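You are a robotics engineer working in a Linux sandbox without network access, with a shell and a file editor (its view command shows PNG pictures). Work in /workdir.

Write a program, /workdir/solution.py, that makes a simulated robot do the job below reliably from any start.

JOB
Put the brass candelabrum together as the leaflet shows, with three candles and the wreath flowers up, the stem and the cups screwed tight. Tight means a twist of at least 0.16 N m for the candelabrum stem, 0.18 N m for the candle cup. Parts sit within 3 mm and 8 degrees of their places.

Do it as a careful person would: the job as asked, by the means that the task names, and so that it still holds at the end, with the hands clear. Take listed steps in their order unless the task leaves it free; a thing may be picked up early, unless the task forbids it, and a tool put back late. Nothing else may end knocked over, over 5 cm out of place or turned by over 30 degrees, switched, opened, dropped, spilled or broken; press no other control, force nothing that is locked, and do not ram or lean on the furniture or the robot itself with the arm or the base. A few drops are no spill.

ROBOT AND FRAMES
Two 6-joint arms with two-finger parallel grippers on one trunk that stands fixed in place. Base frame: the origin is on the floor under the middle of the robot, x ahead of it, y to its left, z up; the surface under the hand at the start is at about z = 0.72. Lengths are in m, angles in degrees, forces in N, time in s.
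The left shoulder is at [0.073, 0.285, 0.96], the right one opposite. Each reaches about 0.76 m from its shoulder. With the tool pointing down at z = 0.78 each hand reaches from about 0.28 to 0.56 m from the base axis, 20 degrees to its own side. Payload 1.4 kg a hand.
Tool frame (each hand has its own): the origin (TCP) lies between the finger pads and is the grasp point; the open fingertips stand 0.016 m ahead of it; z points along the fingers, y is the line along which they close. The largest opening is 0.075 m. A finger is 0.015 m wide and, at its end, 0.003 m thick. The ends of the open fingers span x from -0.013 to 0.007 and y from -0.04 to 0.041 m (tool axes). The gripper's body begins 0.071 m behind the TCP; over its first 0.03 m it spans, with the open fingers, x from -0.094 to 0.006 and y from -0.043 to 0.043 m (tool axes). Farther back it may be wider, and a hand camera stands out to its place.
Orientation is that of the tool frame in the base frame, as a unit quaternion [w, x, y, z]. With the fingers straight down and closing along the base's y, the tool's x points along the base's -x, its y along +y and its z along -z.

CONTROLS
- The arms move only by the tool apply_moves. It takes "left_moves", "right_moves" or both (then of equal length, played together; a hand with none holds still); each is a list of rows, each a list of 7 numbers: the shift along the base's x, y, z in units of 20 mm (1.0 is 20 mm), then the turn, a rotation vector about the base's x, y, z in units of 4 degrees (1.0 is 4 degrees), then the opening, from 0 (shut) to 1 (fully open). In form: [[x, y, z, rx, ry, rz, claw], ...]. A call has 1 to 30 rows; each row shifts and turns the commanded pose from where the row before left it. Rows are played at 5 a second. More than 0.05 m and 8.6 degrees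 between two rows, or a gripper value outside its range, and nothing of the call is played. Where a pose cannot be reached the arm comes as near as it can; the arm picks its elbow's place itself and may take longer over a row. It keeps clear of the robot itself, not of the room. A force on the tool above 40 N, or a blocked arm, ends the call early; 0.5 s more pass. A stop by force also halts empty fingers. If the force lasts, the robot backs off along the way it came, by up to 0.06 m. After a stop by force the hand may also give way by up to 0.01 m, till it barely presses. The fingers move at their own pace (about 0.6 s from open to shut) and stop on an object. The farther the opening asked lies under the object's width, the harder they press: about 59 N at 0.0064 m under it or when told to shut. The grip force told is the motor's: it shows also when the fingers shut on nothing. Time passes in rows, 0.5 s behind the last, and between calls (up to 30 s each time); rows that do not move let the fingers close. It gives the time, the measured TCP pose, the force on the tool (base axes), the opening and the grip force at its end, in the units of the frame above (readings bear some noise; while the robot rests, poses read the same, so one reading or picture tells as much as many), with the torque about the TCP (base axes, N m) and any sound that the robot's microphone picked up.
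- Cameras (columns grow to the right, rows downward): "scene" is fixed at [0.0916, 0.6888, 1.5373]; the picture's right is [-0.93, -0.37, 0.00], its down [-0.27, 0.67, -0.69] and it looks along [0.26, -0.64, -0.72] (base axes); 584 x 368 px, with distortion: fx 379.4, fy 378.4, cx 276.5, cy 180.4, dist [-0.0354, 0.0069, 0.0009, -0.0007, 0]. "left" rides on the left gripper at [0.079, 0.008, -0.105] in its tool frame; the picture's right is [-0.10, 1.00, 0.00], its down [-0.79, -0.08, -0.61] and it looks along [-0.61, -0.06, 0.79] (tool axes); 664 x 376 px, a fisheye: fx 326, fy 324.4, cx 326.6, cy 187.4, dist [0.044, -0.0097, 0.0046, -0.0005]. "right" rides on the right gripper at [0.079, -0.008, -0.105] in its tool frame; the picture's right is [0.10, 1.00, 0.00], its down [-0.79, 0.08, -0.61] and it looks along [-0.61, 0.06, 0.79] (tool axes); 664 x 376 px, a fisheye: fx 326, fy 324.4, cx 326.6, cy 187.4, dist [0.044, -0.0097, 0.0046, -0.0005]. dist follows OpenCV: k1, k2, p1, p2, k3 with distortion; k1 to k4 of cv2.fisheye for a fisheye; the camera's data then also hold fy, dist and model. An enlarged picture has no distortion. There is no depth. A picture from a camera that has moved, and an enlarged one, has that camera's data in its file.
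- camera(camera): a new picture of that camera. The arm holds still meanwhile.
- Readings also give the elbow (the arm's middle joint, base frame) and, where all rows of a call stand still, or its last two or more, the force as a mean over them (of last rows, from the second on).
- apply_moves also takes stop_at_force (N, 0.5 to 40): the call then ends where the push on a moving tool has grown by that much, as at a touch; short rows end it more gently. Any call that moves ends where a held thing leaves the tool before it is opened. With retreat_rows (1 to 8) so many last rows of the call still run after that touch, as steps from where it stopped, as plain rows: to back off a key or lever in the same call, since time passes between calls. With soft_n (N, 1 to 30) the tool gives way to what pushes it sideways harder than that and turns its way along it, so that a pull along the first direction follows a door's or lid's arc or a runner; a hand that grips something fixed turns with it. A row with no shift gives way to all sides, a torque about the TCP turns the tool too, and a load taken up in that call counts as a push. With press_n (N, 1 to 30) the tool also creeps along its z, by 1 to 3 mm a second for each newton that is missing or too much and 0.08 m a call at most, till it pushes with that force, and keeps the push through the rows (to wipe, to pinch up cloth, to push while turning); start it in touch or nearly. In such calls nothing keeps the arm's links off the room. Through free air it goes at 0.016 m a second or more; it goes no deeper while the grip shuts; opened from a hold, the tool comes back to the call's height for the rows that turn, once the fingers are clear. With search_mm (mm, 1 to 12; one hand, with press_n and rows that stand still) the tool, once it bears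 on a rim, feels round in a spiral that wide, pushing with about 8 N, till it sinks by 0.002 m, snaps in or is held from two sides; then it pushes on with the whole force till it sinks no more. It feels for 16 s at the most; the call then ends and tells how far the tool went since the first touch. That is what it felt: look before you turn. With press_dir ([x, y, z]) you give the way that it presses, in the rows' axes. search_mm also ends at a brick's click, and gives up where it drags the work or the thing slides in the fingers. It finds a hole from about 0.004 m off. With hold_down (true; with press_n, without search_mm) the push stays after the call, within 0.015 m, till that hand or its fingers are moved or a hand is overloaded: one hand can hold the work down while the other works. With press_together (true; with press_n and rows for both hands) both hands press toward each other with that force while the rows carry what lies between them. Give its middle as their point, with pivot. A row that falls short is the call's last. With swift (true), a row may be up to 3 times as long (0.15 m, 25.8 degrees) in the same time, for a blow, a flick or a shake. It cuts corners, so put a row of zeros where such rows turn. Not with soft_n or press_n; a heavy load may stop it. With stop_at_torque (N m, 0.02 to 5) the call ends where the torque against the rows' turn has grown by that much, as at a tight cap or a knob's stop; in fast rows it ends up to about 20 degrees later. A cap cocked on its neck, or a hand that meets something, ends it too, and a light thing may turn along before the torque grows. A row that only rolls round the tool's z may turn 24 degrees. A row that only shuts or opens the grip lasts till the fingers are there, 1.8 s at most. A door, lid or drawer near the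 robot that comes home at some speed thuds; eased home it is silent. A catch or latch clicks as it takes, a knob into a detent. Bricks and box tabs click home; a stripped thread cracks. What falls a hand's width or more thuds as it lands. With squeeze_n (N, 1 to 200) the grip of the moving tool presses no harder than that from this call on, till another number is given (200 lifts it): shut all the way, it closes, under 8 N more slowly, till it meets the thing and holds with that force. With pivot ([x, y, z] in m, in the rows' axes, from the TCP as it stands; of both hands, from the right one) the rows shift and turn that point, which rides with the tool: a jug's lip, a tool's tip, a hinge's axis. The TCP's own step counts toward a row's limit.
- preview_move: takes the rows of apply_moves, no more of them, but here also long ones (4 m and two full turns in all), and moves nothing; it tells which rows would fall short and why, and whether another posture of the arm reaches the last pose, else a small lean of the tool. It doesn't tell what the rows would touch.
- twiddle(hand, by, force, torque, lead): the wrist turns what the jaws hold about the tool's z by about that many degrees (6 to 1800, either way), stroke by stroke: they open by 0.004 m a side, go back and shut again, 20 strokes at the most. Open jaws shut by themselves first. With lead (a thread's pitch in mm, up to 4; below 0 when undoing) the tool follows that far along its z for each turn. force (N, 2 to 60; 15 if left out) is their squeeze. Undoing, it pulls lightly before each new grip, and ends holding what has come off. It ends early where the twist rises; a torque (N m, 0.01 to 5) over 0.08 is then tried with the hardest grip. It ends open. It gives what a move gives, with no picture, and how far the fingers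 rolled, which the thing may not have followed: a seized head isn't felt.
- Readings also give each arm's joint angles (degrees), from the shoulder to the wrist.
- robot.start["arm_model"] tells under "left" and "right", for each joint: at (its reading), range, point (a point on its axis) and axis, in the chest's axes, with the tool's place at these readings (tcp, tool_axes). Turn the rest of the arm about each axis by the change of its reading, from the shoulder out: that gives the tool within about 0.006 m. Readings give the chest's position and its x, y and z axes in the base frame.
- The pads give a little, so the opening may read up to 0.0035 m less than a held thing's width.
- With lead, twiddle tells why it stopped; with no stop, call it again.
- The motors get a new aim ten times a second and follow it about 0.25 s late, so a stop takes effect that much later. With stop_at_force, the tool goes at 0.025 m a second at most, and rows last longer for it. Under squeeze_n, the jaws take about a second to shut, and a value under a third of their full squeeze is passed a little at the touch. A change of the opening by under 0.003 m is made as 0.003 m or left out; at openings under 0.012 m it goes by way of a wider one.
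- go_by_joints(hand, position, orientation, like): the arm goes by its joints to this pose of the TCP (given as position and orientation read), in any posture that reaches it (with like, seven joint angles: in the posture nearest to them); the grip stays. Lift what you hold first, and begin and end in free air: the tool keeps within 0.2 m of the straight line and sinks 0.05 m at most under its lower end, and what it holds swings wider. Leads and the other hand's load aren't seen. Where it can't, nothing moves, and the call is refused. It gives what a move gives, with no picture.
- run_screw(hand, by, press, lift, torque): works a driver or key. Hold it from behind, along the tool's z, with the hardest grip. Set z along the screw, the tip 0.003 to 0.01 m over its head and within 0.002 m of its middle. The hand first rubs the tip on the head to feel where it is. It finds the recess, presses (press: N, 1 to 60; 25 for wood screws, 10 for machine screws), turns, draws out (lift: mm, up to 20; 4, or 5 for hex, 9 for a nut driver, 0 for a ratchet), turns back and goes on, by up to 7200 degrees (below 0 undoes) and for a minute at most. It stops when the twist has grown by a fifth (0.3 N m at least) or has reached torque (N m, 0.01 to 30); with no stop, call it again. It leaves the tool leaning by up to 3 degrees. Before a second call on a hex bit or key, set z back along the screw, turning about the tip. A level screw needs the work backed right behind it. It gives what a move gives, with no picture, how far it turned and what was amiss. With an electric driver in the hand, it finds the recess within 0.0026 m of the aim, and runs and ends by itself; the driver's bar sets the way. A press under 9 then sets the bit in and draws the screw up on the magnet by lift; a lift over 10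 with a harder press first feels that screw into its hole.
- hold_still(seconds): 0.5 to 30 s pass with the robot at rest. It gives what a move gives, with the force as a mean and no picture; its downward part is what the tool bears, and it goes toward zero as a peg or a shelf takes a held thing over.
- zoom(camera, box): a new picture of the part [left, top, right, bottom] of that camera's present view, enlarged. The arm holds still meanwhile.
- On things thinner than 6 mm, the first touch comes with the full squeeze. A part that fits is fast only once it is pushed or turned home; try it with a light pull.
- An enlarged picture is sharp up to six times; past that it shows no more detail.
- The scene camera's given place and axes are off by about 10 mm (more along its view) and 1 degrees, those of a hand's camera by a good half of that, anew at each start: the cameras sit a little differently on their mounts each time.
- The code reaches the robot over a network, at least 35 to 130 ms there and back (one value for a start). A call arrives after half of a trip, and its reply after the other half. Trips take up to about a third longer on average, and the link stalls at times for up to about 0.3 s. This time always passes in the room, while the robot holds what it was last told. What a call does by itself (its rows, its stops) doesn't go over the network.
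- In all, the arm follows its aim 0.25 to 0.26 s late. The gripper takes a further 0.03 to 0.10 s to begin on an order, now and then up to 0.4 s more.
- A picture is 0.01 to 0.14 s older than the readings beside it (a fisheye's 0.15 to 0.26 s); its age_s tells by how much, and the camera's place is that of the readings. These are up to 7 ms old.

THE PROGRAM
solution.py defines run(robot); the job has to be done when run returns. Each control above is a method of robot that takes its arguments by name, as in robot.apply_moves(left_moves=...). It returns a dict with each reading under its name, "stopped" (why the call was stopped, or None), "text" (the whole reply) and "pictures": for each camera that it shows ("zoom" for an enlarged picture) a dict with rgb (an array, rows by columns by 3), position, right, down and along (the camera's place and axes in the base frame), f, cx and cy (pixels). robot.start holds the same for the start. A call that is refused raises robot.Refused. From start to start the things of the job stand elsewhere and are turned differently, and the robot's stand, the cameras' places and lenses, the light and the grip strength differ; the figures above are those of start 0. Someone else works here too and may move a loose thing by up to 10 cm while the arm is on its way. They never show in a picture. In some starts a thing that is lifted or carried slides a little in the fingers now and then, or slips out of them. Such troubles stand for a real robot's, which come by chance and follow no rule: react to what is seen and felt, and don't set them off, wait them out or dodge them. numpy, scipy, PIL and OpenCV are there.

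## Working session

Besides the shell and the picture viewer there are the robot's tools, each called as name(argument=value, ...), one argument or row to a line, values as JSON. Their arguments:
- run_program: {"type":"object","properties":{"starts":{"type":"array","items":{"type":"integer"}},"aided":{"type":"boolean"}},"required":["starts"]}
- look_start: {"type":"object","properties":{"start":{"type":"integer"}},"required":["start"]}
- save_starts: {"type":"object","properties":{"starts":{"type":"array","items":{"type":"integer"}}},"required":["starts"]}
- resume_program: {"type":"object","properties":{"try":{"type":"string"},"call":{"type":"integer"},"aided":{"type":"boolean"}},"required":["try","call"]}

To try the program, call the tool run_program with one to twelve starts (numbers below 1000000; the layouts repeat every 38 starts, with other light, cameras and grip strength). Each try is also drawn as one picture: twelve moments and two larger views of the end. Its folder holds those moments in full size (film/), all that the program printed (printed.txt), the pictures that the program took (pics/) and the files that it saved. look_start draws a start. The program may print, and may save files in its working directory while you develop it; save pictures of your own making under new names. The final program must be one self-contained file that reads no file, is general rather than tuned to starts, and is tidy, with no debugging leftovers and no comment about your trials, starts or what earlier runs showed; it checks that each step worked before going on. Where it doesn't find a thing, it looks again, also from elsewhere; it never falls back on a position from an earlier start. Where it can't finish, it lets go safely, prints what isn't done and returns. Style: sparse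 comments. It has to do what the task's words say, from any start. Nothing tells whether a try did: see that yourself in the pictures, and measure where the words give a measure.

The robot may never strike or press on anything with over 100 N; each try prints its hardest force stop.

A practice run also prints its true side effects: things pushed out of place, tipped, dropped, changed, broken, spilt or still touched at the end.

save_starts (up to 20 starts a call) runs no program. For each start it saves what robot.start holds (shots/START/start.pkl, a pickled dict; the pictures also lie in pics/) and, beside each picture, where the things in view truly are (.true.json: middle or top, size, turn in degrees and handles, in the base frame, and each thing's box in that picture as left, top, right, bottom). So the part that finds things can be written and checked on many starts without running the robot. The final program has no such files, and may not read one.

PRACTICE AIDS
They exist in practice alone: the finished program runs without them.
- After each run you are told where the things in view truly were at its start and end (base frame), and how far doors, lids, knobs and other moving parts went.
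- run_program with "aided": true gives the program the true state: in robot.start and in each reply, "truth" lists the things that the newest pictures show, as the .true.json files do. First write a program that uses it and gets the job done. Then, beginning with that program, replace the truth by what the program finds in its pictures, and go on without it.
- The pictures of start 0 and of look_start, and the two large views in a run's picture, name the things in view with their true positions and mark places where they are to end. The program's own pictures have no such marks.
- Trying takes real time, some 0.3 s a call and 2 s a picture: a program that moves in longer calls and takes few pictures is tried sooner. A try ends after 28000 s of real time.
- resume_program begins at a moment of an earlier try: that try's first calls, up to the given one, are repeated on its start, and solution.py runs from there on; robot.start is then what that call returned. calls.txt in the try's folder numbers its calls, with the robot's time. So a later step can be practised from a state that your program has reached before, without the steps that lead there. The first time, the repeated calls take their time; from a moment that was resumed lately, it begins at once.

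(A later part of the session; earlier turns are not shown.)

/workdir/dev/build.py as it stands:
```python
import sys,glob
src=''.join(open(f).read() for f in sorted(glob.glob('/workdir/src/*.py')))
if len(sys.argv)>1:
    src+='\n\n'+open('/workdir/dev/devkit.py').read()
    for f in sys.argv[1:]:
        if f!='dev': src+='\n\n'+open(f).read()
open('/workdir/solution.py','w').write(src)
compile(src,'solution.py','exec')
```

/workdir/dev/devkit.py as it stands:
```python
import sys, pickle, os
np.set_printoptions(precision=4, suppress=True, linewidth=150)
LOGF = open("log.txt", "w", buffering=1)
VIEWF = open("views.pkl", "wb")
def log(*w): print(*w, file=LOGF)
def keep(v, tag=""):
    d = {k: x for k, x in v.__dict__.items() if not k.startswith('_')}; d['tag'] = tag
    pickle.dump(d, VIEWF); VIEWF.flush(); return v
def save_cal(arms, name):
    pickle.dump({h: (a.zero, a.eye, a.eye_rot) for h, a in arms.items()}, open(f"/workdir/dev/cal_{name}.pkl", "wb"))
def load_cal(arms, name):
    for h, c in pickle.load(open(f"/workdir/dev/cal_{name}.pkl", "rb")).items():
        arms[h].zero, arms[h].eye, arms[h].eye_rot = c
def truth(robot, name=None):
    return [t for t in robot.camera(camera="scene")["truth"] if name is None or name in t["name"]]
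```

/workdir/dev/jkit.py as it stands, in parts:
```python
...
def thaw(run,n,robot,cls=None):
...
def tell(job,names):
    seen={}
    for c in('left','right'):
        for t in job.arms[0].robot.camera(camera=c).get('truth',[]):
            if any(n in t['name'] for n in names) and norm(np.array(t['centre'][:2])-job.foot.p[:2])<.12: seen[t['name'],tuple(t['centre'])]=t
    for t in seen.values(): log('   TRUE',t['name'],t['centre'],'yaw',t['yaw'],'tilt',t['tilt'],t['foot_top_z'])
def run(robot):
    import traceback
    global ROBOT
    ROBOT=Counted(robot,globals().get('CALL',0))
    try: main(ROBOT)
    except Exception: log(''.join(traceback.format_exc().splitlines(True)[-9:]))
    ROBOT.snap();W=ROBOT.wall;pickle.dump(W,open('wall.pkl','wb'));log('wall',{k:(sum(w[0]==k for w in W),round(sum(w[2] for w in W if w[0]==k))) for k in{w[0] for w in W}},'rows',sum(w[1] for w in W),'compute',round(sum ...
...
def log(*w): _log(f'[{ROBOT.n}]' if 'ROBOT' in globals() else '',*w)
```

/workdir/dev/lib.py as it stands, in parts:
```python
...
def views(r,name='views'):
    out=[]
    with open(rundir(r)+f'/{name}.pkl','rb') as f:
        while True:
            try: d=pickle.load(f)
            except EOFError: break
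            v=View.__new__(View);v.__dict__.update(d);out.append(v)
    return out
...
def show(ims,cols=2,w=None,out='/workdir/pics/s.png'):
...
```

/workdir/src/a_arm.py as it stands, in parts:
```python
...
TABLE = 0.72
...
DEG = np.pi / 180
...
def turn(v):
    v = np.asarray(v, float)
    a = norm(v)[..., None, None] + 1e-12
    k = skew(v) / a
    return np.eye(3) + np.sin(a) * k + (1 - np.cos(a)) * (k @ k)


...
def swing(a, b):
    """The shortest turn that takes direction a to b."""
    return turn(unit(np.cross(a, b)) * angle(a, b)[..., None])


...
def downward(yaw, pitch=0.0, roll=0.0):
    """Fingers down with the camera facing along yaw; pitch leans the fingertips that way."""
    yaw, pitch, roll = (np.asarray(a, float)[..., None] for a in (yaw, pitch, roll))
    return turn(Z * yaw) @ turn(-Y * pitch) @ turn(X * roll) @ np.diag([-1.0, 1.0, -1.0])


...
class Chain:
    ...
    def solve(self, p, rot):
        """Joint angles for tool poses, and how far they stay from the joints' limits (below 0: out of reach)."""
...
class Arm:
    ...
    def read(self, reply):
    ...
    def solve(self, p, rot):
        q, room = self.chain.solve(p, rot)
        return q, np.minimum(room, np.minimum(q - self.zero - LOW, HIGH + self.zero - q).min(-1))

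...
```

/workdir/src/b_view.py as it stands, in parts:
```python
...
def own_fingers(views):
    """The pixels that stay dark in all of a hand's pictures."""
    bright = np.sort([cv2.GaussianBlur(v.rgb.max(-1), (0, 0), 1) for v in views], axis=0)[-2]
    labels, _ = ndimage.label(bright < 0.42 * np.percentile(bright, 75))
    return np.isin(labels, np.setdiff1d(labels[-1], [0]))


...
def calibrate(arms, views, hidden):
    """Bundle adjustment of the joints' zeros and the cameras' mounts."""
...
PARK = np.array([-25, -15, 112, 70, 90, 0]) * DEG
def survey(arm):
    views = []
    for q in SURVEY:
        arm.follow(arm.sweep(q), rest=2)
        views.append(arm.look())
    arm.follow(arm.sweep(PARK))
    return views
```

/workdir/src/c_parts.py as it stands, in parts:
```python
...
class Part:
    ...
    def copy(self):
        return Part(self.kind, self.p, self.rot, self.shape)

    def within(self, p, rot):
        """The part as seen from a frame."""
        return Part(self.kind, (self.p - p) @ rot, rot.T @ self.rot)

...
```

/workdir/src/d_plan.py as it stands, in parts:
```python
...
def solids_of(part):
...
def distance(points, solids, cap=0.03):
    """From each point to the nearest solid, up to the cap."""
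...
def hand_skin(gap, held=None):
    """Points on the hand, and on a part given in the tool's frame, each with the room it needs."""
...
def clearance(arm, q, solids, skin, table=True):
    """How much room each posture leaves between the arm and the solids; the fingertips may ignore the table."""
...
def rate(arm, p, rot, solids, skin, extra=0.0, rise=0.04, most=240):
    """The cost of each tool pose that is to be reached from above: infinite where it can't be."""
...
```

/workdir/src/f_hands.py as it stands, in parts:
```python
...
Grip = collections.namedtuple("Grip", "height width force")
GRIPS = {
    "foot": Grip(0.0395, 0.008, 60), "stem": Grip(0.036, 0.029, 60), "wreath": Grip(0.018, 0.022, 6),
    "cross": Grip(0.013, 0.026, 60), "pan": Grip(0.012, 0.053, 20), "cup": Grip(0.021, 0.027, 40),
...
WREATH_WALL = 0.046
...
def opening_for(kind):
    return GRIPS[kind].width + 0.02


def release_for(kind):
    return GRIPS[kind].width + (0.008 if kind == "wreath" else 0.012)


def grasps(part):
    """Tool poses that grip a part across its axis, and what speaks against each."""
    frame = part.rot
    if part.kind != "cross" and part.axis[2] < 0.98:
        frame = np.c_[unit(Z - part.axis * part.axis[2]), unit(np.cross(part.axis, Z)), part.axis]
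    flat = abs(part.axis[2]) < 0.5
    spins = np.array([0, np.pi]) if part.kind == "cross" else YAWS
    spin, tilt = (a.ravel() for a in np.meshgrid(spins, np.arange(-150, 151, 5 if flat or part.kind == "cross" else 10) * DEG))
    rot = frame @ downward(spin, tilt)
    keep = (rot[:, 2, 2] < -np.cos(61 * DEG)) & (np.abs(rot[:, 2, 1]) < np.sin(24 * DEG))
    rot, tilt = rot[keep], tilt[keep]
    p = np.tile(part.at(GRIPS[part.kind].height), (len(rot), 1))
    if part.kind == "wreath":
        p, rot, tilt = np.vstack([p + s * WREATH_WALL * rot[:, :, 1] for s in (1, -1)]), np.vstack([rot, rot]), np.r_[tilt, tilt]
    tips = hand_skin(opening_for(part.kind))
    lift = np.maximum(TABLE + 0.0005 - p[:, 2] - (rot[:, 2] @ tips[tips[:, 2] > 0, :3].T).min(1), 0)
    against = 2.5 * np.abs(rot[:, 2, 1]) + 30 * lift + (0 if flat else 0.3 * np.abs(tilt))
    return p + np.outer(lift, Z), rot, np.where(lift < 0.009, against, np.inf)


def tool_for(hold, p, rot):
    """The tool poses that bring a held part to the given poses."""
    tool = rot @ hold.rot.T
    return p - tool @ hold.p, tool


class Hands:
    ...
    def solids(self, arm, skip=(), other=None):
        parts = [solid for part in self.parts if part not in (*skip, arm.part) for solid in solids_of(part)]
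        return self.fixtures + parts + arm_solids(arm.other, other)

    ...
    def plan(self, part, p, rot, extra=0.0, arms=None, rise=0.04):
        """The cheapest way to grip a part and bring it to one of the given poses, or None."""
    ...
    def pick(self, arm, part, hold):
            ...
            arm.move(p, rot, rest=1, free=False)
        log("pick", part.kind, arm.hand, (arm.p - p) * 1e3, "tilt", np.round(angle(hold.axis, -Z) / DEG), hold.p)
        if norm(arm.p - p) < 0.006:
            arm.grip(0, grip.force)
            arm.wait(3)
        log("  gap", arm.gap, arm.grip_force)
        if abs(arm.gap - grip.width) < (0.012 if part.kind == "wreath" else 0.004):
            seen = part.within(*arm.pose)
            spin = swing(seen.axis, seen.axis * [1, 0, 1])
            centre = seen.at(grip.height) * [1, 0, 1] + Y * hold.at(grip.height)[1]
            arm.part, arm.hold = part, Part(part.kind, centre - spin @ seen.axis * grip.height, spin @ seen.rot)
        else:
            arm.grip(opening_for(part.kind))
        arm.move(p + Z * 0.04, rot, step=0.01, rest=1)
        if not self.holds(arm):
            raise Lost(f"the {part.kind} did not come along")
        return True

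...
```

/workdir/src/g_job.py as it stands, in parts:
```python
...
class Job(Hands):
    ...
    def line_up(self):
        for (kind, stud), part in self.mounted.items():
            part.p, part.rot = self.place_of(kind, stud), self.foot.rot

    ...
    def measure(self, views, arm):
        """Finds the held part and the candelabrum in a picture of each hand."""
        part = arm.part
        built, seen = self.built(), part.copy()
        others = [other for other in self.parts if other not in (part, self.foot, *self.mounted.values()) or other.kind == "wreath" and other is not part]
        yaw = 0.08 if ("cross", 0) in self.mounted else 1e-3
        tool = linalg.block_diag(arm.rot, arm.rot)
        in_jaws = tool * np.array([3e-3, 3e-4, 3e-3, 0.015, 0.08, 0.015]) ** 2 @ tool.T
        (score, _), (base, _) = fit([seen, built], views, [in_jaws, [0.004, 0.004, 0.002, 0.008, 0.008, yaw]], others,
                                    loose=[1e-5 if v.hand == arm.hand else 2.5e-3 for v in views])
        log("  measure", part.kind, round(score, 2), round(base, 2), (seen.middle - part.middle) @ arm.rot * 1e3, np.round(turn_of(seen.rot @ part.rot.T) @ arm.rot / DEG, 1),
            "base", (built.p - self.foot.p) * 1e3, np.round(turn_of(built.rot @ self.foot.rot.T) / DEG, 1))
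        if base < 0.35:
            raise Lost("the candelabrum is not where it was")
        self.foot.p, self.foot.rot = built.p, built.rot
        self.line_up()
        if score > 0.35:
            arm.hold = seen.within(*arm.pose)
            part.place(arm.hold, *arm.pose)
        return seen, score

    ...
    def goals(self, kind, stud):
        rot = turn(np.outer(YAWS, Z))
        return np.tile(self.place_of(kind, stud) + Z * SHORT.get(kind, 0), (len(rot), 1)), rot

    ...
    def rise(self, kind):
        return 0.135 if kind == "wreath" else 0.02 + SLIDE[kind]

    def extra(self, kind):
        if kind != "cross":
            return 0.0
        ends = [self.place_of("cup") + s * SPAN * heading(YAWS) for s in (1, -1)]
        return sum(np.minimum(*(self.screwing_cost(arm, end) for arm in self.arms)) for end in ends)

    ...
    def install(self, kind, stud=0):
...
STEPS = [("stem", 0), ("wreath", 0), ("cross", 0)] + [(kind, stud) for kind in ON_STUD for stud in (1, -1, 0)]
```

View /workdir/start0/pics/000_scene.png

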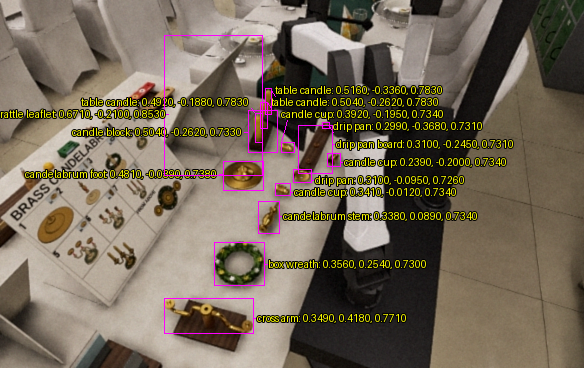

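```bash
cd /workdir && cat > dev/t12.py <<'EOF'
exec(open('dev/lib.py').read());exec(open('dev/jkit.py').read().split('def run(')[0])
import time
job=thaw('041',None,None)
part=[p for p in job.parts if p.kind=='wreath'][0]
print(part.p,job.foot.p,job.foot.axis)
p,rot=job.goals('wreath',0)
for arm in job.arms:
    tool_p,tool_rot,against=grasps(part)
    skin=hand_skin(opening_for('wreath'))
    cost=rate(arm,tool_p,tool_rot,job.solids(arm,other=PARK),skin,against,most=1000)
    print(arm.hand,len(cost),np.isfinite(cost).sum())
    holds={}
    for k in np.argsort(cost)[:np.isfinite(cost).sum()]:
        hold=part.within(tool_p[k],tool_rot[k])
        holds.setdefault((*np.round(hold.axis*30),round(hold.p[1]/.04)),(cost[k],hold))
    for key,(c,hold) in holds.items():
        tp,tr=tool_for(hold,p,rot)
        q,room=arm.solve(tp,tr);q2,room2=arm.solve(tp+Z*.135,tr)
        cl=clearance(arm,q,job.solids(arm,[part],PARK),hand_skin(release_for('wreath')))
        ok=(room>2*DEG)
        print(key,round(c,2),ok.sum(),(ok&(room2>2*DEG)).sum(),np.round(cl[ok].max()*1e3,1) if ok.any() else None, np.round(cl[ok&(room2>2*DEG)].max()*1e3,1) if (ok&(room2>2*DEG)).any() else None)
t=time.time();print(job.plan(part,p,rot,0.,rise=.135),time.time()-t)
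EOF
python3 dev/t12.py
```

```text
[0.4042 0.1142 0.7195] [ 0.3246 -0.0168  0.7189] [0.0163 0.014  0.9998]
left 936 281
(np.float64(-10.0), np.float64(0.0), np.float64(-28.0), 1) 0.61 22 22 -6.4 -6.4
(np.float64(-10.0), np.float64(0.0), np.float64(-28.0), -1) 0.62 22 22 -7.0 -7.0
(np.float64(-5.0), np.float64(0.0), np.float64(-30.0), -1) 0.67 23 23 -7.7 -7.7
(np.float64(0.0), np.float64(0.0), np.float64(-30.0), -1) 0.69 24 24 -7.0 -7.0
(np.float64(0.0), np.float64(0.0), np.float64(-30.0), 1) 0.7 24 24 -6.9 -6.9
(np.float64(-5.0), np.float64(0.0), np.float64(-30.0), 1) 0.71 23 23 -6.7 -6.7
(np.float64(5.0), np.float64(0.0), np.float64(-30.0), 1) 0.77 25 17 -6.9 -7.0
(np.float64(-15.0), np.float64(0.0), np.float64(-26.0), 1) 0.78 21 21 -5.5 -5.5
(np.float64(-15.0), np.float64(0.0), np.float64(-26.0), -1) 0.78 21 21 -7.3 -7.3
(np.float64(5.0), np.float64(0.0), np.float64(-30.0), -1) 0.78 25 17 -7.2 -7.2
(np.float64(-19.0), np.float64(0.0), np.float64(-23.0), 1) 0.96 20 19 -5.1 -5.1
(np.float64(-19.0), np.float64(0.0), np.float64(-23.0), -1) 0.96 20 19 -7.2 -7.4
(np.float64(-23.0), np.float64(0.0), np.float64(-19.0), 1) 1.13 19 18 -2.8 -2.8
(np.float64(-23.0), np.float64(0.0), np.float64(-19.0), -1) 1.13 19 18 -4.4 -4.4
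right 936 131
(np.float64(-10.0), np.float64(0.0), np.float64(-28.0), -1) 0.64 22 22 -6.4 -6.4
(np.float64(-10.0), np.float64(0.0), np.float64(-28.0), 1) 0.68 23 23 -6.4 -6.4
(np.float64(-15.0), np.float64(0.0), np.float64(-26.0), -1) 0.7 22 22 -5.5 -5.5
(np.float64(-15.0), np.float64(0.0), np.float64(-26.0), 1) 0.8 21 21 -7.2 -7.2
(np.float64(-5.0), np.float64(0.0), np.float64(-30.0), -1) 0.82 24 24 -6.7 -6.7
(np.float64(-5.0), np.float64(0.0), np.float64(-30.0), 1) 0.86 23 23 -6.7 -6.7
(np.float64(0.0), np.float64(0.0), np.float64(-30.0), -1) 0.89 24 24 -7.0 -7.0
(np.float64(-19.0), np.float64(0.0), np.float64(-23.0), -1) 0.91 20 20 -4.8 -4.8
(np.float64(0.0), np.float64(0.0), np.float64(-30.0), 1) 0.93 25 25 -6.9 -6.9
(np.float64(-19.0), np.float64(0.0), np.float64(-23.0), 1) 0.95 20 20 -5.1 -5.1
(np.float64(5.0), np.float64(0.0), np.float64(-30.0), -1) 0.95 25 25 -6.9 -6.9
(np.float64(5.0), np.float64(0.0), np.float64(-30.0), 1) 1.0 25 24 -6.9 -6.9
(np.float64(-23.0), np.float64(0.0), np.float64(-19.0), -1) 1.1 18 18 -2.7 -2.7
(np.float64(-23.0), np.float64(0.0), np.float64(-19.0), 1) 1.11 19 18 -2.9 -2.9
None 0.2491133213043213
```

```bash
cd /workdir && cat > dev/t12.py <<'EOF'
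exec(open('dev/lib.py').read());exec(open('dev/jkit.py').read().split('def run(')[0])
job=thaw('041',None,None)
part=[p for p in job.parts if p.kind=='wreath'][0]
job.foot.rot=np.eye(3);job.line_up()
c=job.foot.p
S=solids_of(job.foot)+solids_of(job.mounted['stem',0])
for gap in (0.03,0.026):
  skin=hand_skin(gap)
  for roll in (0,10,20,30):
    row=[]
    for tilt in range(-60,61,10):
        rot=downward(0,tilt*DEG,roll*DEG);p=c+Z*(.011+.018)+Y*.046
        best=None
        for s in(1,-1):
            rot=downward(0,tilt*DEG,s*roll*DEG)
            pts=p+skin[:,:3]@rot.T
            d=distance(pts,S)-skin[:,3];k=d.argmin()
            if best is None or d[k]>best[0]: best=(d[k],np.round(skin[k,:3]*1e3))
        row.append(f'{tilt}:{best[0]*1e3:.1f}@{best[1][0]:.0f},{best[1][2]:.0f}')
    print(gap,roll,*row)
EOF
python3 dev/t12.py; ls runs | tail -5; ls runs/010*/
```

```text
0.03 0 -60:-3.7@-49,-39 -50:0.9@-4,15 -40:-0.2@-4,15 -30:-0.7@-4,15 -20:-3.7@8,-52 -10:-8.3@8,-52 0:-7.1@-9,-68 10:-8.0@-7,-52 20:-8.0@-21,-52 30:-6.9@-36,-52 40:-6.7@-36,-52 50:-4.7@-51,-47 60:0.4@8,15
0.03 10 -60:1.2@-49,-39 -50:2.4@-4,15 -40:1.3@-4,15 -30:0.6@-4,15 -20:0.4@-4,15 -10:0.5@-4,15 0:0.9@0,15 10:0.1@8,15 20:-0.7@8,15 30:-1.1@8,15 40:-1.1@8,15 50:-0.6@8,15 60:0.2@8,15
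0.03 20 -60:2.8@-39,-30 -50:2.6@-4,15 -40:2.1@-4,15 -30:1.9@-4,15 -20:1.6@-4,15 -10:1.4@-4,15 0:1.7@-4,15 10:0.7@8,15 20:0.2@8,15 30:0.5@8,15 40:1.0@8,15 50:1.0@8,15 60:1.1@8,15
0.03 30 -60:3.7@-21,-10 -50:4.3@-15,-1 -40:2.6@-4,15 -30:1.0@-4,15 -20:-0.0@-4,15 -10:-0.4@-4,15 0:0.0@-4,15 10:-1.0@8,15 20:-1.4@8,15 30:-1.0@8,15 40:0.0@8,15 50:1.5@8,15 60:1.3@8,15
0.026 0 -60:-3.7@-49,-39 -50:1.1@-9,7 -40:1.4@-9,7 -30:1.0@-4,15 -20:-3.0@8,-70 -10:-6.8@8,-68 0:-7.1@8,-68 10:-7.3@-18,-86 20:-6.1@-21,-52 30:-6.7@-44,-70 40:-4.9@-36,-52 50:-2.8@-51,-47 60:1.6@8,15
0.026 10 -60:1.5@-49,-39 -50:2.3@-4,15 -40:1.2@-4,15 -30:0.6@-4,15 -20:0.4@-4,15 -10:0.5@-4,15 0:1.0@-4,15 10:-0.2@8,15 20:-1.0@8,15 30:-1.3@8,15 40:-1.3@8,15 50:-0.8@8,15 60:0.1@8,15
0.026 20 -60:2.8@-39,-30 -50:3.8@-4,15 -40:3.1@-4,15 -30:2.7@-4,15 -20:2.2@-4,15 -10:2.0@-4,15 0:2.4@-4,15 10:1.3@8,15 20:0.9@8,15 30:0.8@8,15 40:0.6@8,15 50:0.8@8,15 60:1.5@8,15
0.026 30 -60:3.6@-21,-10 -50:4.4@-4,15 -40:3.3@-4,15 -30:1.8@-4,15 -20:0.9@-4,15 -10:0.6@-4,15 0:1.0@-4,15 10:-0.1@8,15 20:-0.5@8,15 30:-0.2@8,15 40:0.8@8,15 50:2.2@8,15 60:2.1@8,15
037_start1
038_start1
039_start1
040_start1
041_start1
calls.txt
film
film.png
log.txt
pics
printed.txt
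solution.py
views.pkl
```

```bash
cd /workdir && cat > dev/t13.py <<'EOF'
exec(open('dev/lib.py').read())
V=views('010');print([(i,v.tag) for i,v in enumerate(V)])
W=[v for v in V if 'wreath' in v.tag]
show([v.rgb for v in W],3,500)
EOF
python3 dev/t13.py
```

```text
[(0, 'other'), (1, 'other'), (2, 'stem'), (3, 'foot'), (4, 'foot'), (5, 'arm'), (6, 'arm'), (7, 'hub'), (8, 'wreath'), (9, 'cup'), (10, 'cup'), (11, 'cup'), (12, 'pan'), (13, 'candle')]
```

View /workdir/pics/s.png

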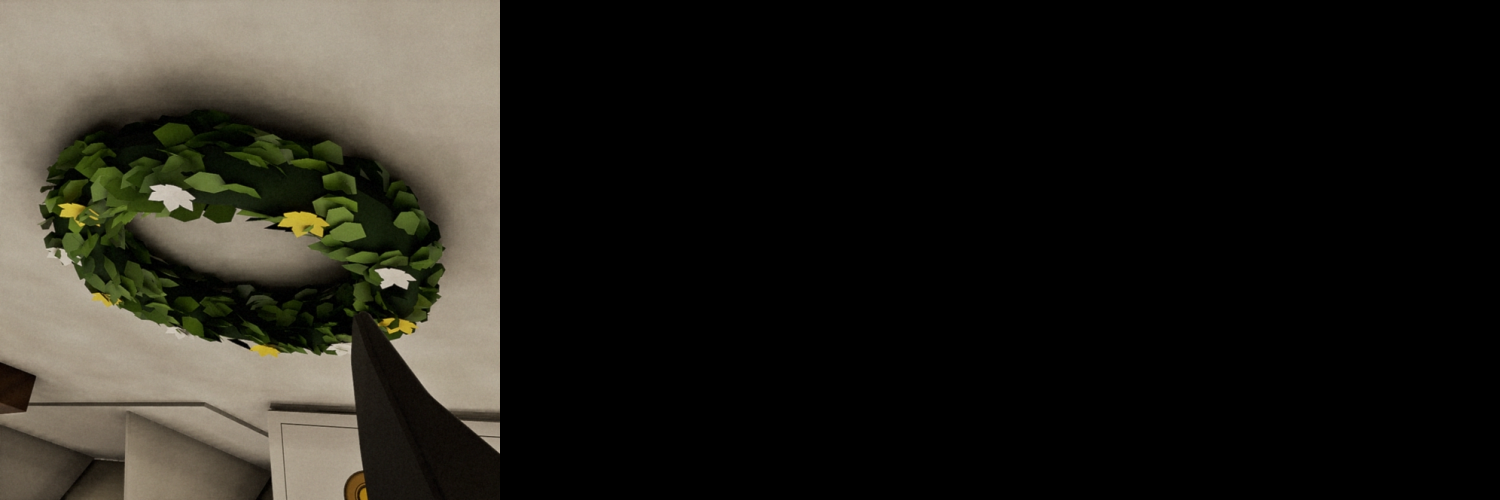

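```bash
cd /workdir && cat dev/e1.py && cat > dev/e19.py <<'EOF'
def main(robot):
    job=Job(robot);arms={a.hand:a for a in job.arms}
    views={a.hand:survey(a) for a in job.arms[::-1]}
    hidden={h:own_fingers(v) for h,v in views.items()}
    V=views['left']+views['right']
    pts=calibrate(arms,V,hidden)
    for v in V: keep(v,'survey')
    pickle.dump(dict(points=pts,hidden=hidden,cal={h:(a.zero,a.eye,a.eye_rot) for h,a in arms.items()}),open('survey.pkl','wb'))
    robot.job=job
EOF
python3 dev/build.py dev/jkit.py dev/e19.py
```

```text
def run(robot):
    import time
    arms={h:Arm(robot,h) for h in('left','right')};L,R=arms.values()
    for a in arms.values(): a.follow(a.sweep(PARK))
    V={h:survey(a) for h,a in arms.items()}
    t=time.time()
    hidden={h:own_fingers(V[h]) for h in V}
    calibrate(arms,V['left']+V['right'],hidden);log(time.time()-t)
    save_cal(arms,'%.4f'%robot.start['pictures']['scene']['position'][0])
    for v in V['left']+V['right']: keep(v,'survey')
    def go(a,p,rot,seed=(20,10,90,70,90,0)):
        q,m=a.chain.solve(np.array(p),rot,np.array(seed)*DEG);log(a.hand,p,np.round(q/DEG),m)
        if m<1e-3: a.follow(a.sweep(q),rest=2);log('   err',(a.p-p)*1e3,a.reply['stopped'])
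        return m<1e-3
    for a in(L,R):
        go(a,[.27,.25*a.side,.88],downward(0,-20*DEG))
        for g in(.075,.03,0):
            a.grip(g);a.wait();keep(a.zoom(a.p+a.rot@[0,0,-.01],.06),'fingers')
        a.grip(.075);a.follow(a.sweep(PARK))
    go(L,[.30,.12,.95],downward(-75*DEG,45*DEG))
    for yaw,pitch in[(-70,0),(-30,0),(15,0),(60,0),(105,0),(135,0),(15,35),(90,-20)]:
        if go(R,[.36,-.12,.89],downward(yaw*DEG,pitch*DEG)):
            v=L.look();v.other=R.q;keep(v,'other')
```

```bash
cd /workdir && sed -i 's/    views={a.hand:survey/    for a in job.arms: a.follow(a.sweep(PARK))\n    views={a.hand:survey/' dev/e19.py && python3 dev/build.py dev/jkit.py dev/e19.py
```

```text
(no output)
```

run_program(
  starts=[0,2,4,6,7,8],
)

```text
start 0: the program ran to its end; ended at 100 s after 60 calls; force stops 0; side effects: none; picture: runs/042_start0/film.png
truly, at the start (base frame, m): candelabrum foot middle [0.481, -0.039, 0.738], turned -4.0 degrees; box wreath middle [0.356, 0.254, 0.73], turned 133.0 degrees; cross arm middle [0.349, 0.418, 0.771], turned 6.0 degrees; drip pan middle [0.22, -0.347, 0.726], turned 90.0 degrees; table candle middle [0.492, -0.188, 0.783], turned -81.0 degrees; drip pan middle [0.31, -0.095, 0.726], turned 75.0 degrees; table candle middle [0.504, -0.262, 0.783], turned -81.0 degrees; drip pan middle [0.299, -0.368, 0.731], turned 112.0 degrees; table candle middle [0.516, -0.336, 0.783], turned -81.0 degrees; candelabrum stem middle [0.338, 0.089, 0.734], turned -93.0 degrees; candle cup middle [0.392, -0.195, 0.734], turned 175.0 degrees; candle cup middle [0.341, -0.012, 0.734], turned 172.0 degrees; candle cup middle [0.239, -0.2, 0.734], turned -104.0 degrees; drip pan board middle [0.31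, -0.245, 0.731], turned -90.0 degrees; candle block middle [0.504, -0.262, 0.733], turned -81.0 degrees; rattle leaflet middle [0.671, -0.21, 0.853], turned 90.0 degrees
truly, at the end (base frame, m): candelabrum foot middle [0.481, -0.039, 0.738], turned -4.0 degrees; box wreath middle [0.356, 0.254, 0.73], turned 133.0 degrees; cross arm middle [0.349, 0.418, 0.771], turned 6.0 degrees; drip pan middle [0.22, -0.347, 0.726], turned 90.0 degrees; table candle middle [0.492, -0.188, 0.783], turned -81.0 degrees; drip pan middle [0.31, -0.095, 0.726], turned 75.0 degrees; table candle middle [0.504, -0.262, 0.783], turned -81.0 degrees; drip pan middle [0.299, -0.368, 0.731], turned 112.0 degrees; table candle middle [0.516, -0.336, 0.783], turned -81.0 degrees; candelabrum stem middle [0.338, 0.089, 0.734], turned -93.0 degrees; candle cup middle [0.392, -0.195, 0.734], turned 175.0 degrees; candle cup middle [0.341, -0.012, 0.734], turned 172.0 degrees; candle cup middle [0.239, -0.2, 0.734], turned -104.0 degrees; grooved post middle [0.32, 0.57, 0.784], turned 0.0 degrees; branch stand middle [0.349, 0.418, 0.759], turned -84.0 degrees; drip pan board middle [0.31, -0.245, 0.731], turned -90.0 degrees

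start 2: the program ran to its end; ended at 100 s after 60 calls; force stops 0; side effects: none; picture: runs/042_start2/film.png
truly, at the start (base frame, m): candelabrum foot middle [0.332, -0.065, 0.738], turned 34.0 degrees; box wreath middle [0.286, 0.179, 0.73], turned 93.0 degrees; cross arm middle [0.398, 0.378, 0.771], turned 0.0 degrees; drip pan middle [0.483, -0.061, 0.726], turned 171.0 degrees; table candle middle [0.475, -0.253, 0.783], turned -88.0 degrees; drip pan middle [0.21, -0.381, 0.726], turned 106.0 degrees; table candle middle [0.477, -0.328, 0.783], turned -88.0 degrees; drip pan middle [0.301, -0.34, 0.734], turned -81.0 degrees; table candle middle [0.479, -0.403, 0.783], turned -88.0 degrees; candelabrum stem middle [0.426, 0.233, 0.734], turned 156.0 degrees; candle cup middle [0.363, -0.449, 0.734], turned -59.0 degrees; candle cup middle [0.377, -0.268, 0.734], turned 133.0 degrees; candle cup middle [0.485, -0.171, 0.734], turned -96.0 degrees; drip pan board middle [0.31, -0.295, 0.731], turned -90.0 degrees; candle block middle [0.477, -0.328, 0.733], turned -88.0 degrees; branch stand middle [0.398, 0.378, 0.759], turned -90.0 degrees
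truly, at the end (base frame, m): candelabrum foot middle [0.332, -0.065, 0.738], turned 34.0 degrees; box wreath middle [0.286, 0.179, 0.73], turned 93.0 degrees; cross arm middle [0.398, 0.378, 0.771], turned 0.0 degrees; drip pan middle [0.483, -0.061, 0.726], turned 171.0 degrees; table candle middle [0.475, -0.253, 0.783], turned -88.0 degrees; drip pan middle [0.21, -0.381, 0.726], turned 106.0 degrees; table candle middle [0.477, -0.328, 0.783], turned -88.0 degrees; drip pan middle [0.301, -0.34, 0.734], turned -81.0 degrees; table candle middle [0.479, -0.403, 0.783], turned -88.0 degrees; candelabrum stem middle [0.426, 0.233, 0.734], turned 156.0 degrees; candle cup middle [0.363, -0.449, 0.734], turned -59.0 degrees; candle cup middle [0.377, -0.268, 0.734], turned 133.0 degrees; candle cup middle [0.485, -0.171, 0.734], turned -96.0 degrees; grooved post middle [0.32, 0.52, 0.784], turned 0.0 degrees; drip pan board middle [0.31, -0.295, 0.731], turned -90.0 degrees; grooved post middle [0.32, 0.58, 0.784], turned 90.0 degrees

start 4: the program ran to its end; ended at 103 s after 60 calls; force stops 0; side effects: none; picture: runs/042_start4/film.png
truly, at the start (base frame, m): candelabrum foot middle [0.446, 0.209, 0.738], turned -5.0 degrees; box wreath middle [0.27, 0.301, 0.73], turned -139.0 degrees; cross arm middle [0.363, 0.497, 0.771], turned -8.0 degrees; drip pan middle [0.278, -0.124, 0.731], turned 62.0 degrees; table candle middle [0.473, -0.021, 0.783], turned -92.0 degrees; drip pan middle [0.404, -0.362, 0.726], turned 140.0 degrees; table candle middle [0.47, -0.096, 0.783], turned -92.0 degrees; drip pan middle [0.29, -0.349, 0.726], turned 112.0 degrees; table candle middle [0.468, -0.171, 0.783], turned -92.0 degrees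; candelabrum stem middle [0.303, 0.134, 0.734], turned -140.0 degrees; candle cup middle [0.389, -0.242, 0.734], turned -175.0 degrees; candle cup middle [0.251, 0.022, 0.734], turned 42.0 degrees; candle cup middle [0.24, -0.28, 0.734], turned 166.0 degrees; drip pan board middle [0.31, -0.195, 0.731], turned -90.0 degrees; candle block middle [0.47, -0.096, 0.733], turned -92.0 degrees; candelabrum leaflet middle [0.659, 0.312, 0.853], turned -89.0 degrees
truly, at the end (base frame, m): candelabrum foot middle [0.446, 0.209, 0.738], turned -5.0 degrees; box wreath middle [0.27, 0.301, 0.73], turned -139.0 degrees; cross arm middle [0.363, 0.497, 0.771], turned -8.0 degrees; drip pan middle [0.278, -0.124, 0.731], turned 62.0 degrees; table candle middle [0.473, -0.021, 0.783], turned -92.0 degrees; drip pan middle [0.404, -0.362, 0.726], turned 140.0 degrees; table candle middle [0.47, -0.096, 0.783], turned -92.0 degrees; drip pan middle [0.29, -0.349, 0.726], turned 112.0 degrees; table candle middle [0.468, -0.171, 0.783], turned -92.0 degrees; candelabrum stem middle [0.303, 0.134, 0.734], turned -140.0 degrees; candle cup middle [0.389, -0.242, 0.734], turned -175.0 degrees; candle cup middle [0.251, 0.022, 0.734], turned 42.0 degrees; candle cup middle [0.24, -0.28, 0.734], turned 166.0 degrees; fork middle [0.146, -0.551, 0.766], turned 0.0 degrees; branch stand middle [0.363, 0.497, 0.759], turned -98.0 degrees; grooved post middle [0.32, 0.62, 0.784], turned 0.0 degrees

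start 6: the program ran to its end; ended at 102 s after 60 calls; force stops 0; side effects: none; picture: runs/042_start6/film.png
truly, at the start (base frame, m): candelabrum foot middle [0.472, 0.049, 0.738], turned 177.0 degrees; box wreath middle [0.449, 0.269, 0.73], turned 89.0 degrees; cross arm middle [0.432, 0.526, 0.771], turned 11.0 degrees; drip pan middle [0.372, -0.178, 0.734], turned -14.0 degrees; table candle middle [0.462, -0.127, 0.783], turned -76.0 degrees; drip pan middle [0.349, 0.027, 0.726], turned 165.0 degrees; table candle middle [0.48, -0.2, 0.783], turned -76.0 degrees; drip pan middle [0.354, -0.286, 0.726], turned 47.0 degrees; table candle middle [0.498, -0.273, 0.783], turned -76.0 degrees; candelabrum stem middle [0.49, 0.414, 0.734], turned -25.0 degrees; candle cup middle [0.366, 0.157, 0.734], turned -65.0 degrees; candle cup middle [0.272, -0.273, 0.734], turned -110.0 degrees; candle cup middle [0.532, -0.051, 0.734], turned 14.0 degrees; drip pan board middle [0.348, -0.144, 0.731], turned -89.0 degrees; candle block middle [0.48, -0.2, 0.733], turned -76.0 degrees; candelabrum leaflet middle [0.7, 0.35, 0.853], turned -79.0 degrees
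truly, at the end (base frame, m): candelabrum foot middle [0.472, 0.049, 0.738], turned 177.0 degrees; box wreath middle [0.449, 0.269, 0.73], turned 89.0 degrees; cross arm middle [0.432, 0.526, 0.771], turned 11.0 degrees; drip pan middle [0.372, -0.178, 0.734], turned -14.0 degrees; table candle middle [0.462, -0.127, 0.783], turned -76.0 degrees; drip pan middle [0.349, 0.027, 0.726], turned 165.0 degrees; table candle middle [0.48, -0.2, 0.783], turned -76.0 degrees; drip pan middle [0.354, -0.286, 0.726], turned 47.0 degrees; table candle middle [0.498, -0.273, 0.783], turned -76.0 degrees; candelabrum stem middle [0.49, 0.414, 0.734], turned -25.0 degrees; candle cup middle [0.366, 0.157, 0.734], turned -65.0 degrees; candle cup middle [0.272, -0.273, 0.734], turned -110.0 degrees; candle cup middle [0.532, -0.051, 0.734], turned 14.0 degrees; fork middle [0.196, -0.501, 0.766], turned 0.0 degrees; branch stand middle [0.432, 0.526, 0.759], turned -79.0 degrees; grooved post middle [0.37, 0.67, 0.784], turned 0.0 degrees

start 7: the program ran to its end; ended at 100 s after 60 calls; force stops 0; side effects: none; picture: runs/042_start7/film.png
truly, at the start (base frame, m): candelabrum foot middle [0.561, 0.128, 0.738], turned 176.0 degrees; box wreath middle [0.369, 0.155, 0.73], turned 96.0 degrees; cross arm middle [0.466, 0.492, 0.771], turned -19.0 degrees; drip pan middle [0.343, -0.201, 0.726], turned -75.0 degrees; table candle middle [0.585, -0.14, 0.783], turned -90.0 degrees; drip pan middle [0.373, 0.028, 0.726], turned -54.0 degrees; table candle middle [0.585, -0.215, 0.783], turned -90.0 degrees; drip pan middle [0.517, -0.142, 0.726], turned 3.0 degrees; table candle middle [0.585, -0.29, 0.783], turned -90.0 degrees; candelabrum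 stem middle [0.548, 0.296, 0.734], turned 155.0 degrees; candle cup middle [0.606, -0.371, 0.734], turned -110.0 degrees; candle cup middle [0.529, -0.227, 0.734], turned 103.0 degrees; candle cup middle [0.34, -0.325, 0.734], turned 114.0 degrees; fork middle [0.246, -0.551, 0.766], turned 0.0 degrees; soup plate middle [0.288, -0.748, 0.784], turned -109.0 degrees; glass charger plate middle [0.29, -0.75, 0.77], turned -50.0 degrees
truly, at the end (base frame, m): candelabrum foot middle [0.561, 0.128, 0.738], turned 176.0 degrees; box wreath middle [0.369, 0.155, 0.73], turned 96.0 degrees; cross arm middle [0.466, 0.492, 0.771], turned -19.0 degrees; drip pan middle [0.343, -0.201, 0.726], turned -75.0 degrees; table candle middle [0.585, -0.14, 0.783], turned -90.0 degrees; drip pan middle [0.373, 0.028, 0.726], turned -54.0 degrees; table candle middle [0.585, -0.215, 0.783], turned -90.0 degrees; drip pan middle [0.517, -0.142, 0.726], turned 3.0 degrees; table candle middle [0.585, -0.29, 0.783], turned -90.0 degrees; candelabrum stem middle [0.548, 0.296, 0.734], turned 155.0 degrees; candle cup middle [0.606, -0.371, 0.734], turned -110.0 degrees; candle cup middle [0.529, -0.227, 0.734], turned 103.0 degrees; candle cup middle [0.34, -0.325, 0.734], turned 114.0 degrees; fork middle [0.246, -0.551, 0.766], turned 0.0 degrees; branch stand middle [0.466, 0.492, 0.759], turned -109.0 degrees; grooved post middle [0.42, 0.62, 0.784], turned 0.0 degrees

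start 8: the program ran to its end; ended at 106 s after 60 calls; force stops 0; side effects: none; picture: runs/042_start8/film.png
truly, at the start (base frame, m): candelabrum foot middle [0.33, -0.024, 0.738], turned -77.0 degrees; box wreath middle [0.344, 0.234, 0.73], turned 128.0 degrees; cross arm middle [0.462, 0.414, 0.771], turned 10.0 degrees; drip pan middle [0.284, -0.148, 0.726], turned 169.0 degrees; table candle middle [0.495, -0.18, 0.783], turned -87.0 degrees; drip pan middle [0.411, -0.271, 0.728], turned 8.0 degrees; table candle middle [0.499, -0.255, 0.783], turned -87.0 degrees; drip pan middle [0.456, -0.413, 0.726], turned -121.0 degrees; table candle middle [0.503, -0.33, 0.783], turned -87.0 degrees; candelabrum stem middle [0.504, 0.297, 0.734], turned -44.0 degrees; candle cup middle [0.445, 0.06, 0.734], turned -81.0 degrees; candle cup middle [0.511, -0.075, 0.734], turned -119.0 degrees; candle cup middle [0.448, -0.009, 0.734], turned -172.0 degrees; drip pan board middle [0.365, -0.261, 0.731], turned -91.0 degrees; candle block middle [0.499, -0.255, 0.733], turned -87.0 degrees; branch stand middle [0.462, 0.414, 0.759], turned -80.0 degrees
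truly, at the end (base frame, m): candelabrum foot middle [0.33, -0.024, 0.738], turned -77.0 degrees; box wreath middle [0.344, 0.234, 0.73], turned 128.0 degrees; cross arm middle [0.462, 0.414, 0.771], turned 10.0 degrees; drip pan middle [0.284, -0.148, 0.726], turned 169.0 degrees; table candle middle [0.495, -0.18, 0.783], turned -87.0 degrees; drip pan middle [0.411, -0.271, 0.728], turned 8.0 degrees; table candle middle [0.499, -0.255, 0.783], turned -87.0 degrees; drip pan middle [0.456, -0.413, 0.726], turned -121.0 degrees; table candle middle [0.503, -0.33, 0.783], turned -87.0 degrees; candelabrum stem middle [0.504, 0.297, 0.734], turned -44.0 degrees; candle cup middle [0.445, 0.06, 0.734], turned -81.0 degrees; candle cup middle [0.511, -0.075, 0.734], turned -119.0 degrees; candle cup middle [0.448, -0.009, 0.734], turned -172.0 degrees; grooved post middle [0.37, 0.57, 0.784], turned 0.0 degrees; fork middle [0.195, -0.601, 0.766], turned 0.0 degrees; drip pan board middle [0.365, -0.261, 0.731], turned -91.0 degrees
```

```bash
cd /workdir; for d in $(ls -d runs/* | tail -6); do echo $d; cat $d/log.txt; done; ls -l --time-style=full-iso runs/04[2-7]*/log.txt runs/04[2-7]*/solution.py
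```

```text
runs/042_start0
[60] calibration 3762 4291 0.15436198690705144 [[0.47, -0.26, 0.0, -1.34, 2.73, -0.44], [-0.04, -0.21, -0.01, -2.89, -2.89, -4.42]]
[60] wall {'camera': (28, 40), 'apply_moves': (32, 73)} rows 401 compute 0
runs/042_start2
[60] calibration 3248 3701 0.14305210031271268 [[-1.62, -0.38, 0.07, 2.47, -4.01, 1.48], [0.84, -0.96, 0.83, 0.68, 1.79, -1.36]]
[60] wall {'camera': (28, 42), 'apply_moves': (32, 71)} rows 402 compute 0
runs/042_start4
[60] calibration 4122 4571 0.14632619221580448 [[0.05, -0.23, 0.77, 1.08, -1.07, 0.85], [-0.96, -0.03, 0.39, 2.5, -1.53, 1.92]]
[60] wall {'apply_moves': (32, 75), 'camera': (28, 42)} rows 401 compute 0
runs/042_start6
[60] calibration 4617 5083 0.1496876240814225 [[-0.02, 0.23, 0.03, -0.42, 3.21, -3.44], [1.23, 0.09, -0.04, -2.76, -0.11, -3.14]]
[60] wall {'camera': (28, 42), 'apply_moves': (32, 74)} rows 402 compute 0
runs/042_start7
[60] calibration 3739 4147 0.14479160527720633 [[-2.48, 0.06, 0.52, 3.5, -1.02, -2.91], [1.67, -0.17, -0.23, -0.73, -0.88, 3.98]]
[60] wall {'camera': (28, 42), 'apply_moves': (32, 72)} rows 398 compute 0
runs/042_start8
[60] calibration 3645 4048 0.15317061537343923 [[-0.63, -0.2, 0.56, 2.23, 0.23, -1.36], [0.65, -0.01, -0.34, 1.85, -0.46, -0.15]]
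[60] wall {'camera': (28, 44), 'apply_moves': (32, 76)} rows 400 compute 0
-rw-r--r-- 1 agent agent   207 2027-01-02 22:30:45.159308916 +0000 runs/042_start0/log.txt
-rw-r--r-- 1 agent agent 71631 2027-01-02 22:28:39.059055982 +0000 runs/042_start0/solution.py
-rw-r--r-- 1 agent agent   204 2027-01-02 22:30:45.347286030 +0000 runs/042_start2/log.txt
-rw-r--r-- 1 agent agent 71631 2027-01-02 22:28:39.169787501 +0000 runs/042_start2/solution.py
-rw-r--r-- 1 agent agent   203 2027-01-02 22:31:09.616723979 +0000 runs/042_start4/log.txt
-rw-r--r-- 1 agent agent 71631 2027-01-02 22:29:04.385433137 +0000 runs/042_start4/solution.py
-rw-r--r-- 1 agent agent   205 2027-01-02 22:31:08.983721056 +0000 runs/042_start6/log.txt
-rw-r--r-- 1 agent agent 71631 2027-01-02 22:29:05.628914286 +0000 runs/042_start6/solution.py
-rw-r--r-- 1 agent agent   205 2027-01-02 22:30:44.244739420 +0000 runs/042_start7/log.txt
-rw-r--r-- 1 agent agent 71631 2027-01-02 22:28:38.931985571 +0000 runs/042_start7/solution.py
-rw-r--r-- 1 agent agent   205 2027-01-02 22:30:49.769625063 +0000 runs/042_start8/log.txt
-rw-r--r-- 1 agent agent 71631 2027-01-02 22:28:38.899304818 +0000 runs/042_start8/solution.py
```

```bash
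cd /workdir
python3 - <<'EOF'
import re
s=open('src/f_hands.py').read()
s=s.replace('''        p, rot, tilt = np.vstack([p + s * WREATH_WALL * rot[:, :, 1] for s in (1, -1)]), np.vstack([rot, rot]), np.r_[tilt, tilt]
''','''        p = np.vstack([p + s * WREATH_WALL * rot[:, :, 1] for s in (1, -1)])
        rot, tilt = np.vstack([rot @ turn(X * s * 14 * DEG) for s in (1, -1)]), np.r_[tilt, tilt]
        p = p - 0.007 * rot[:, :, 2]
''')
s=s.replace('"wreath": Grip(0.018, 0.022, 6)','"wreath": Grip(0.01, 0.02, 8)')
s=s.replace('''            spin = swing(seen.axis, seen.axis * [1, 0, 1])
''','''            spin = swing(seen.axis, seen.axis * [1, part.kind == "wreath", 1])
''')
open('src/f_hands.py','w').write(s)
s=open('src/g_job.py').read()
s=s.replace('''        built, seen = self.built(), part.copy()
''','''        self.foot.p[2], self.foot.rot = TABLE - 0.0005, swing(self.foot.axis, Z) @ self.foot.rot
        built, seen = self.built(), part.copy()
''').replace("[0.004, 0.004, 0.002, 0.008, 0.008, yaw]","[0.004, 0.004, 0.002, 0.005, 0.005, yaw]")
open('src/g_job.py','w').write(s)
EOF
cat > dev/e20.py <<'EOF'
CALL=107
def main(robot):
    job=thaw('041',CALL,robot);job.foot.rot=np.eye(3);job.line_up()
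    for kind,stud in STEPS[1:5]:
        job.install(kind,stud);tell(job,[kind,'foot']);log('== done',kind,stud)
EOF
python3 dev/build.py dev/jkit.py dev/e20.py; tail -2 runs/041_start1/calls.txt | cut -c1-200
cat > dev/t12.py <<'EOF'
exec(open('dev/lib.py').read());exec(open('dev/jkit.py').read().split('def run(')[0])
job=thaw('041',None,None);job.foot.rot=np.eye(3);job.line_up()
for kind in ('wreath','cross'):
    part=[p for p in job.parts if p.kind==kind][0]
    pl=job.plan(part,*job.goals(kind,0),job.extra(kind),rise=job.rise(kind));print(pl and (pl.cost,pl.arm.hand,pl.hold.p,pl.hold.axis))
EOF
python3 dev/t12.py
```

```text
106 253.0 s apply_moves
107 254.6 s apply_moves
(np.float64(1.5500053390095372), 'left', array([-0.    , -0.0412,  0.032 ]), array([ 0.    , -0.2419, -0.9703]))
(np.float64(0.28587816196952115), 'left', array([0.0011, 0.    , 0.013 ]), array([-0.0872,  0.    , -0.9962]))
```

resume_program(
  try="041_start1",
  call=107,
  aided=true,
)

```text
start 1: the program ran to its end; ended at 413 s after 95 calls; force stops 0; side effects: none; picture: runs/043_start1/film.png
truly, at the start (base frame, m): candelabrum foot middle [0.232, 0.021, 0.738], turned 5.0 degrees; box wreath middle [0.407, 0.115, 0.73], turned -168.0 degrees; cross arm middle [0.447, 0.319, 0.771], turned -17.0 degrees; drip pan middle [0.406, -0.298, 0.726], turned -157.0 degrees; table candle middle [0.498, -0.189, 0.783], turned -82.0 degrees; drip pan middle [0.236, -0.103, 0.726], turned 114.0 degrees; table candle middle [0.508, -0.263, 0.783], turned -82.0 degrees; drip pan middle [0.241, -0.301, 0.726], turned -116.0 degrees; table candle middle [0.519, -0.337, 0.783], turned -82.0 degrees; candelabrum stem middle [0.278, 0.26, 0.734], turned 150.0 degrees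; candle cup middle [0.226, -0.218, 0.734], turned -113.0 degrees; candle cup middle [0.232, -0.409, 0.734], turned 61.0 degrees; candle cup middle [0.456, -0.412, 0.734], turned -166.0 degrees; drip pan board middle [0.31, -0.295, 0.731], turned -90.0 degrees; candle block middle [0.508, -0.263, 0.733], turned -82.0 degrees; rattle leaflet middle [0.671, -0.26, 0.853], turned 90.0 degrees
truly, at the end (base frame, m): candelabrum foot middle [0.327, -0.018, 0.738], turned 4.0 degrees; box wreath middle [0.325, -0.018, 0.736], turned -170.0 degrees; cross arm middle [0.326, -0.018, 0.806], turned -51.0 degrees; drip pan middle [0.381, -0.087, 0.819], turned -89.0 degrees; table candle middle [0.498, -0.189, 0.783], turned -82.0 degrees; drip pan middle [0.272, 0.051, 0.819], turned 140.0 degrees; table candle middle [0.508, -0.263, 0.783], turned -82.0 degrees; drip pan middle [0.241, -0.301, 0.726], turned -116.0 degrees; table candle middle [0.519, -0.337, 0.783], turned -82.0 degrees; candelabrum stem middle [0.327, -0.018, 0.796], turned -32.0 degrees; candle cup middle [0.226, -0.218, 0.734], turned -113.0 degrees; candle cup middle [0.232, -0.409, 0.734], turned 61.0 degrees; candle cup middle [0.456, -0.412, 0.734], turned -166.0 degrees; drip pan board middle [0.31, -0.295, 0.731], turned -90.0 degrees; candle block middle [0.508, -0.263, 0.733], turned -82.0 degrees; branch stand middle [0.446, 0.319, 0.759], turned -107.0 degrees
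```

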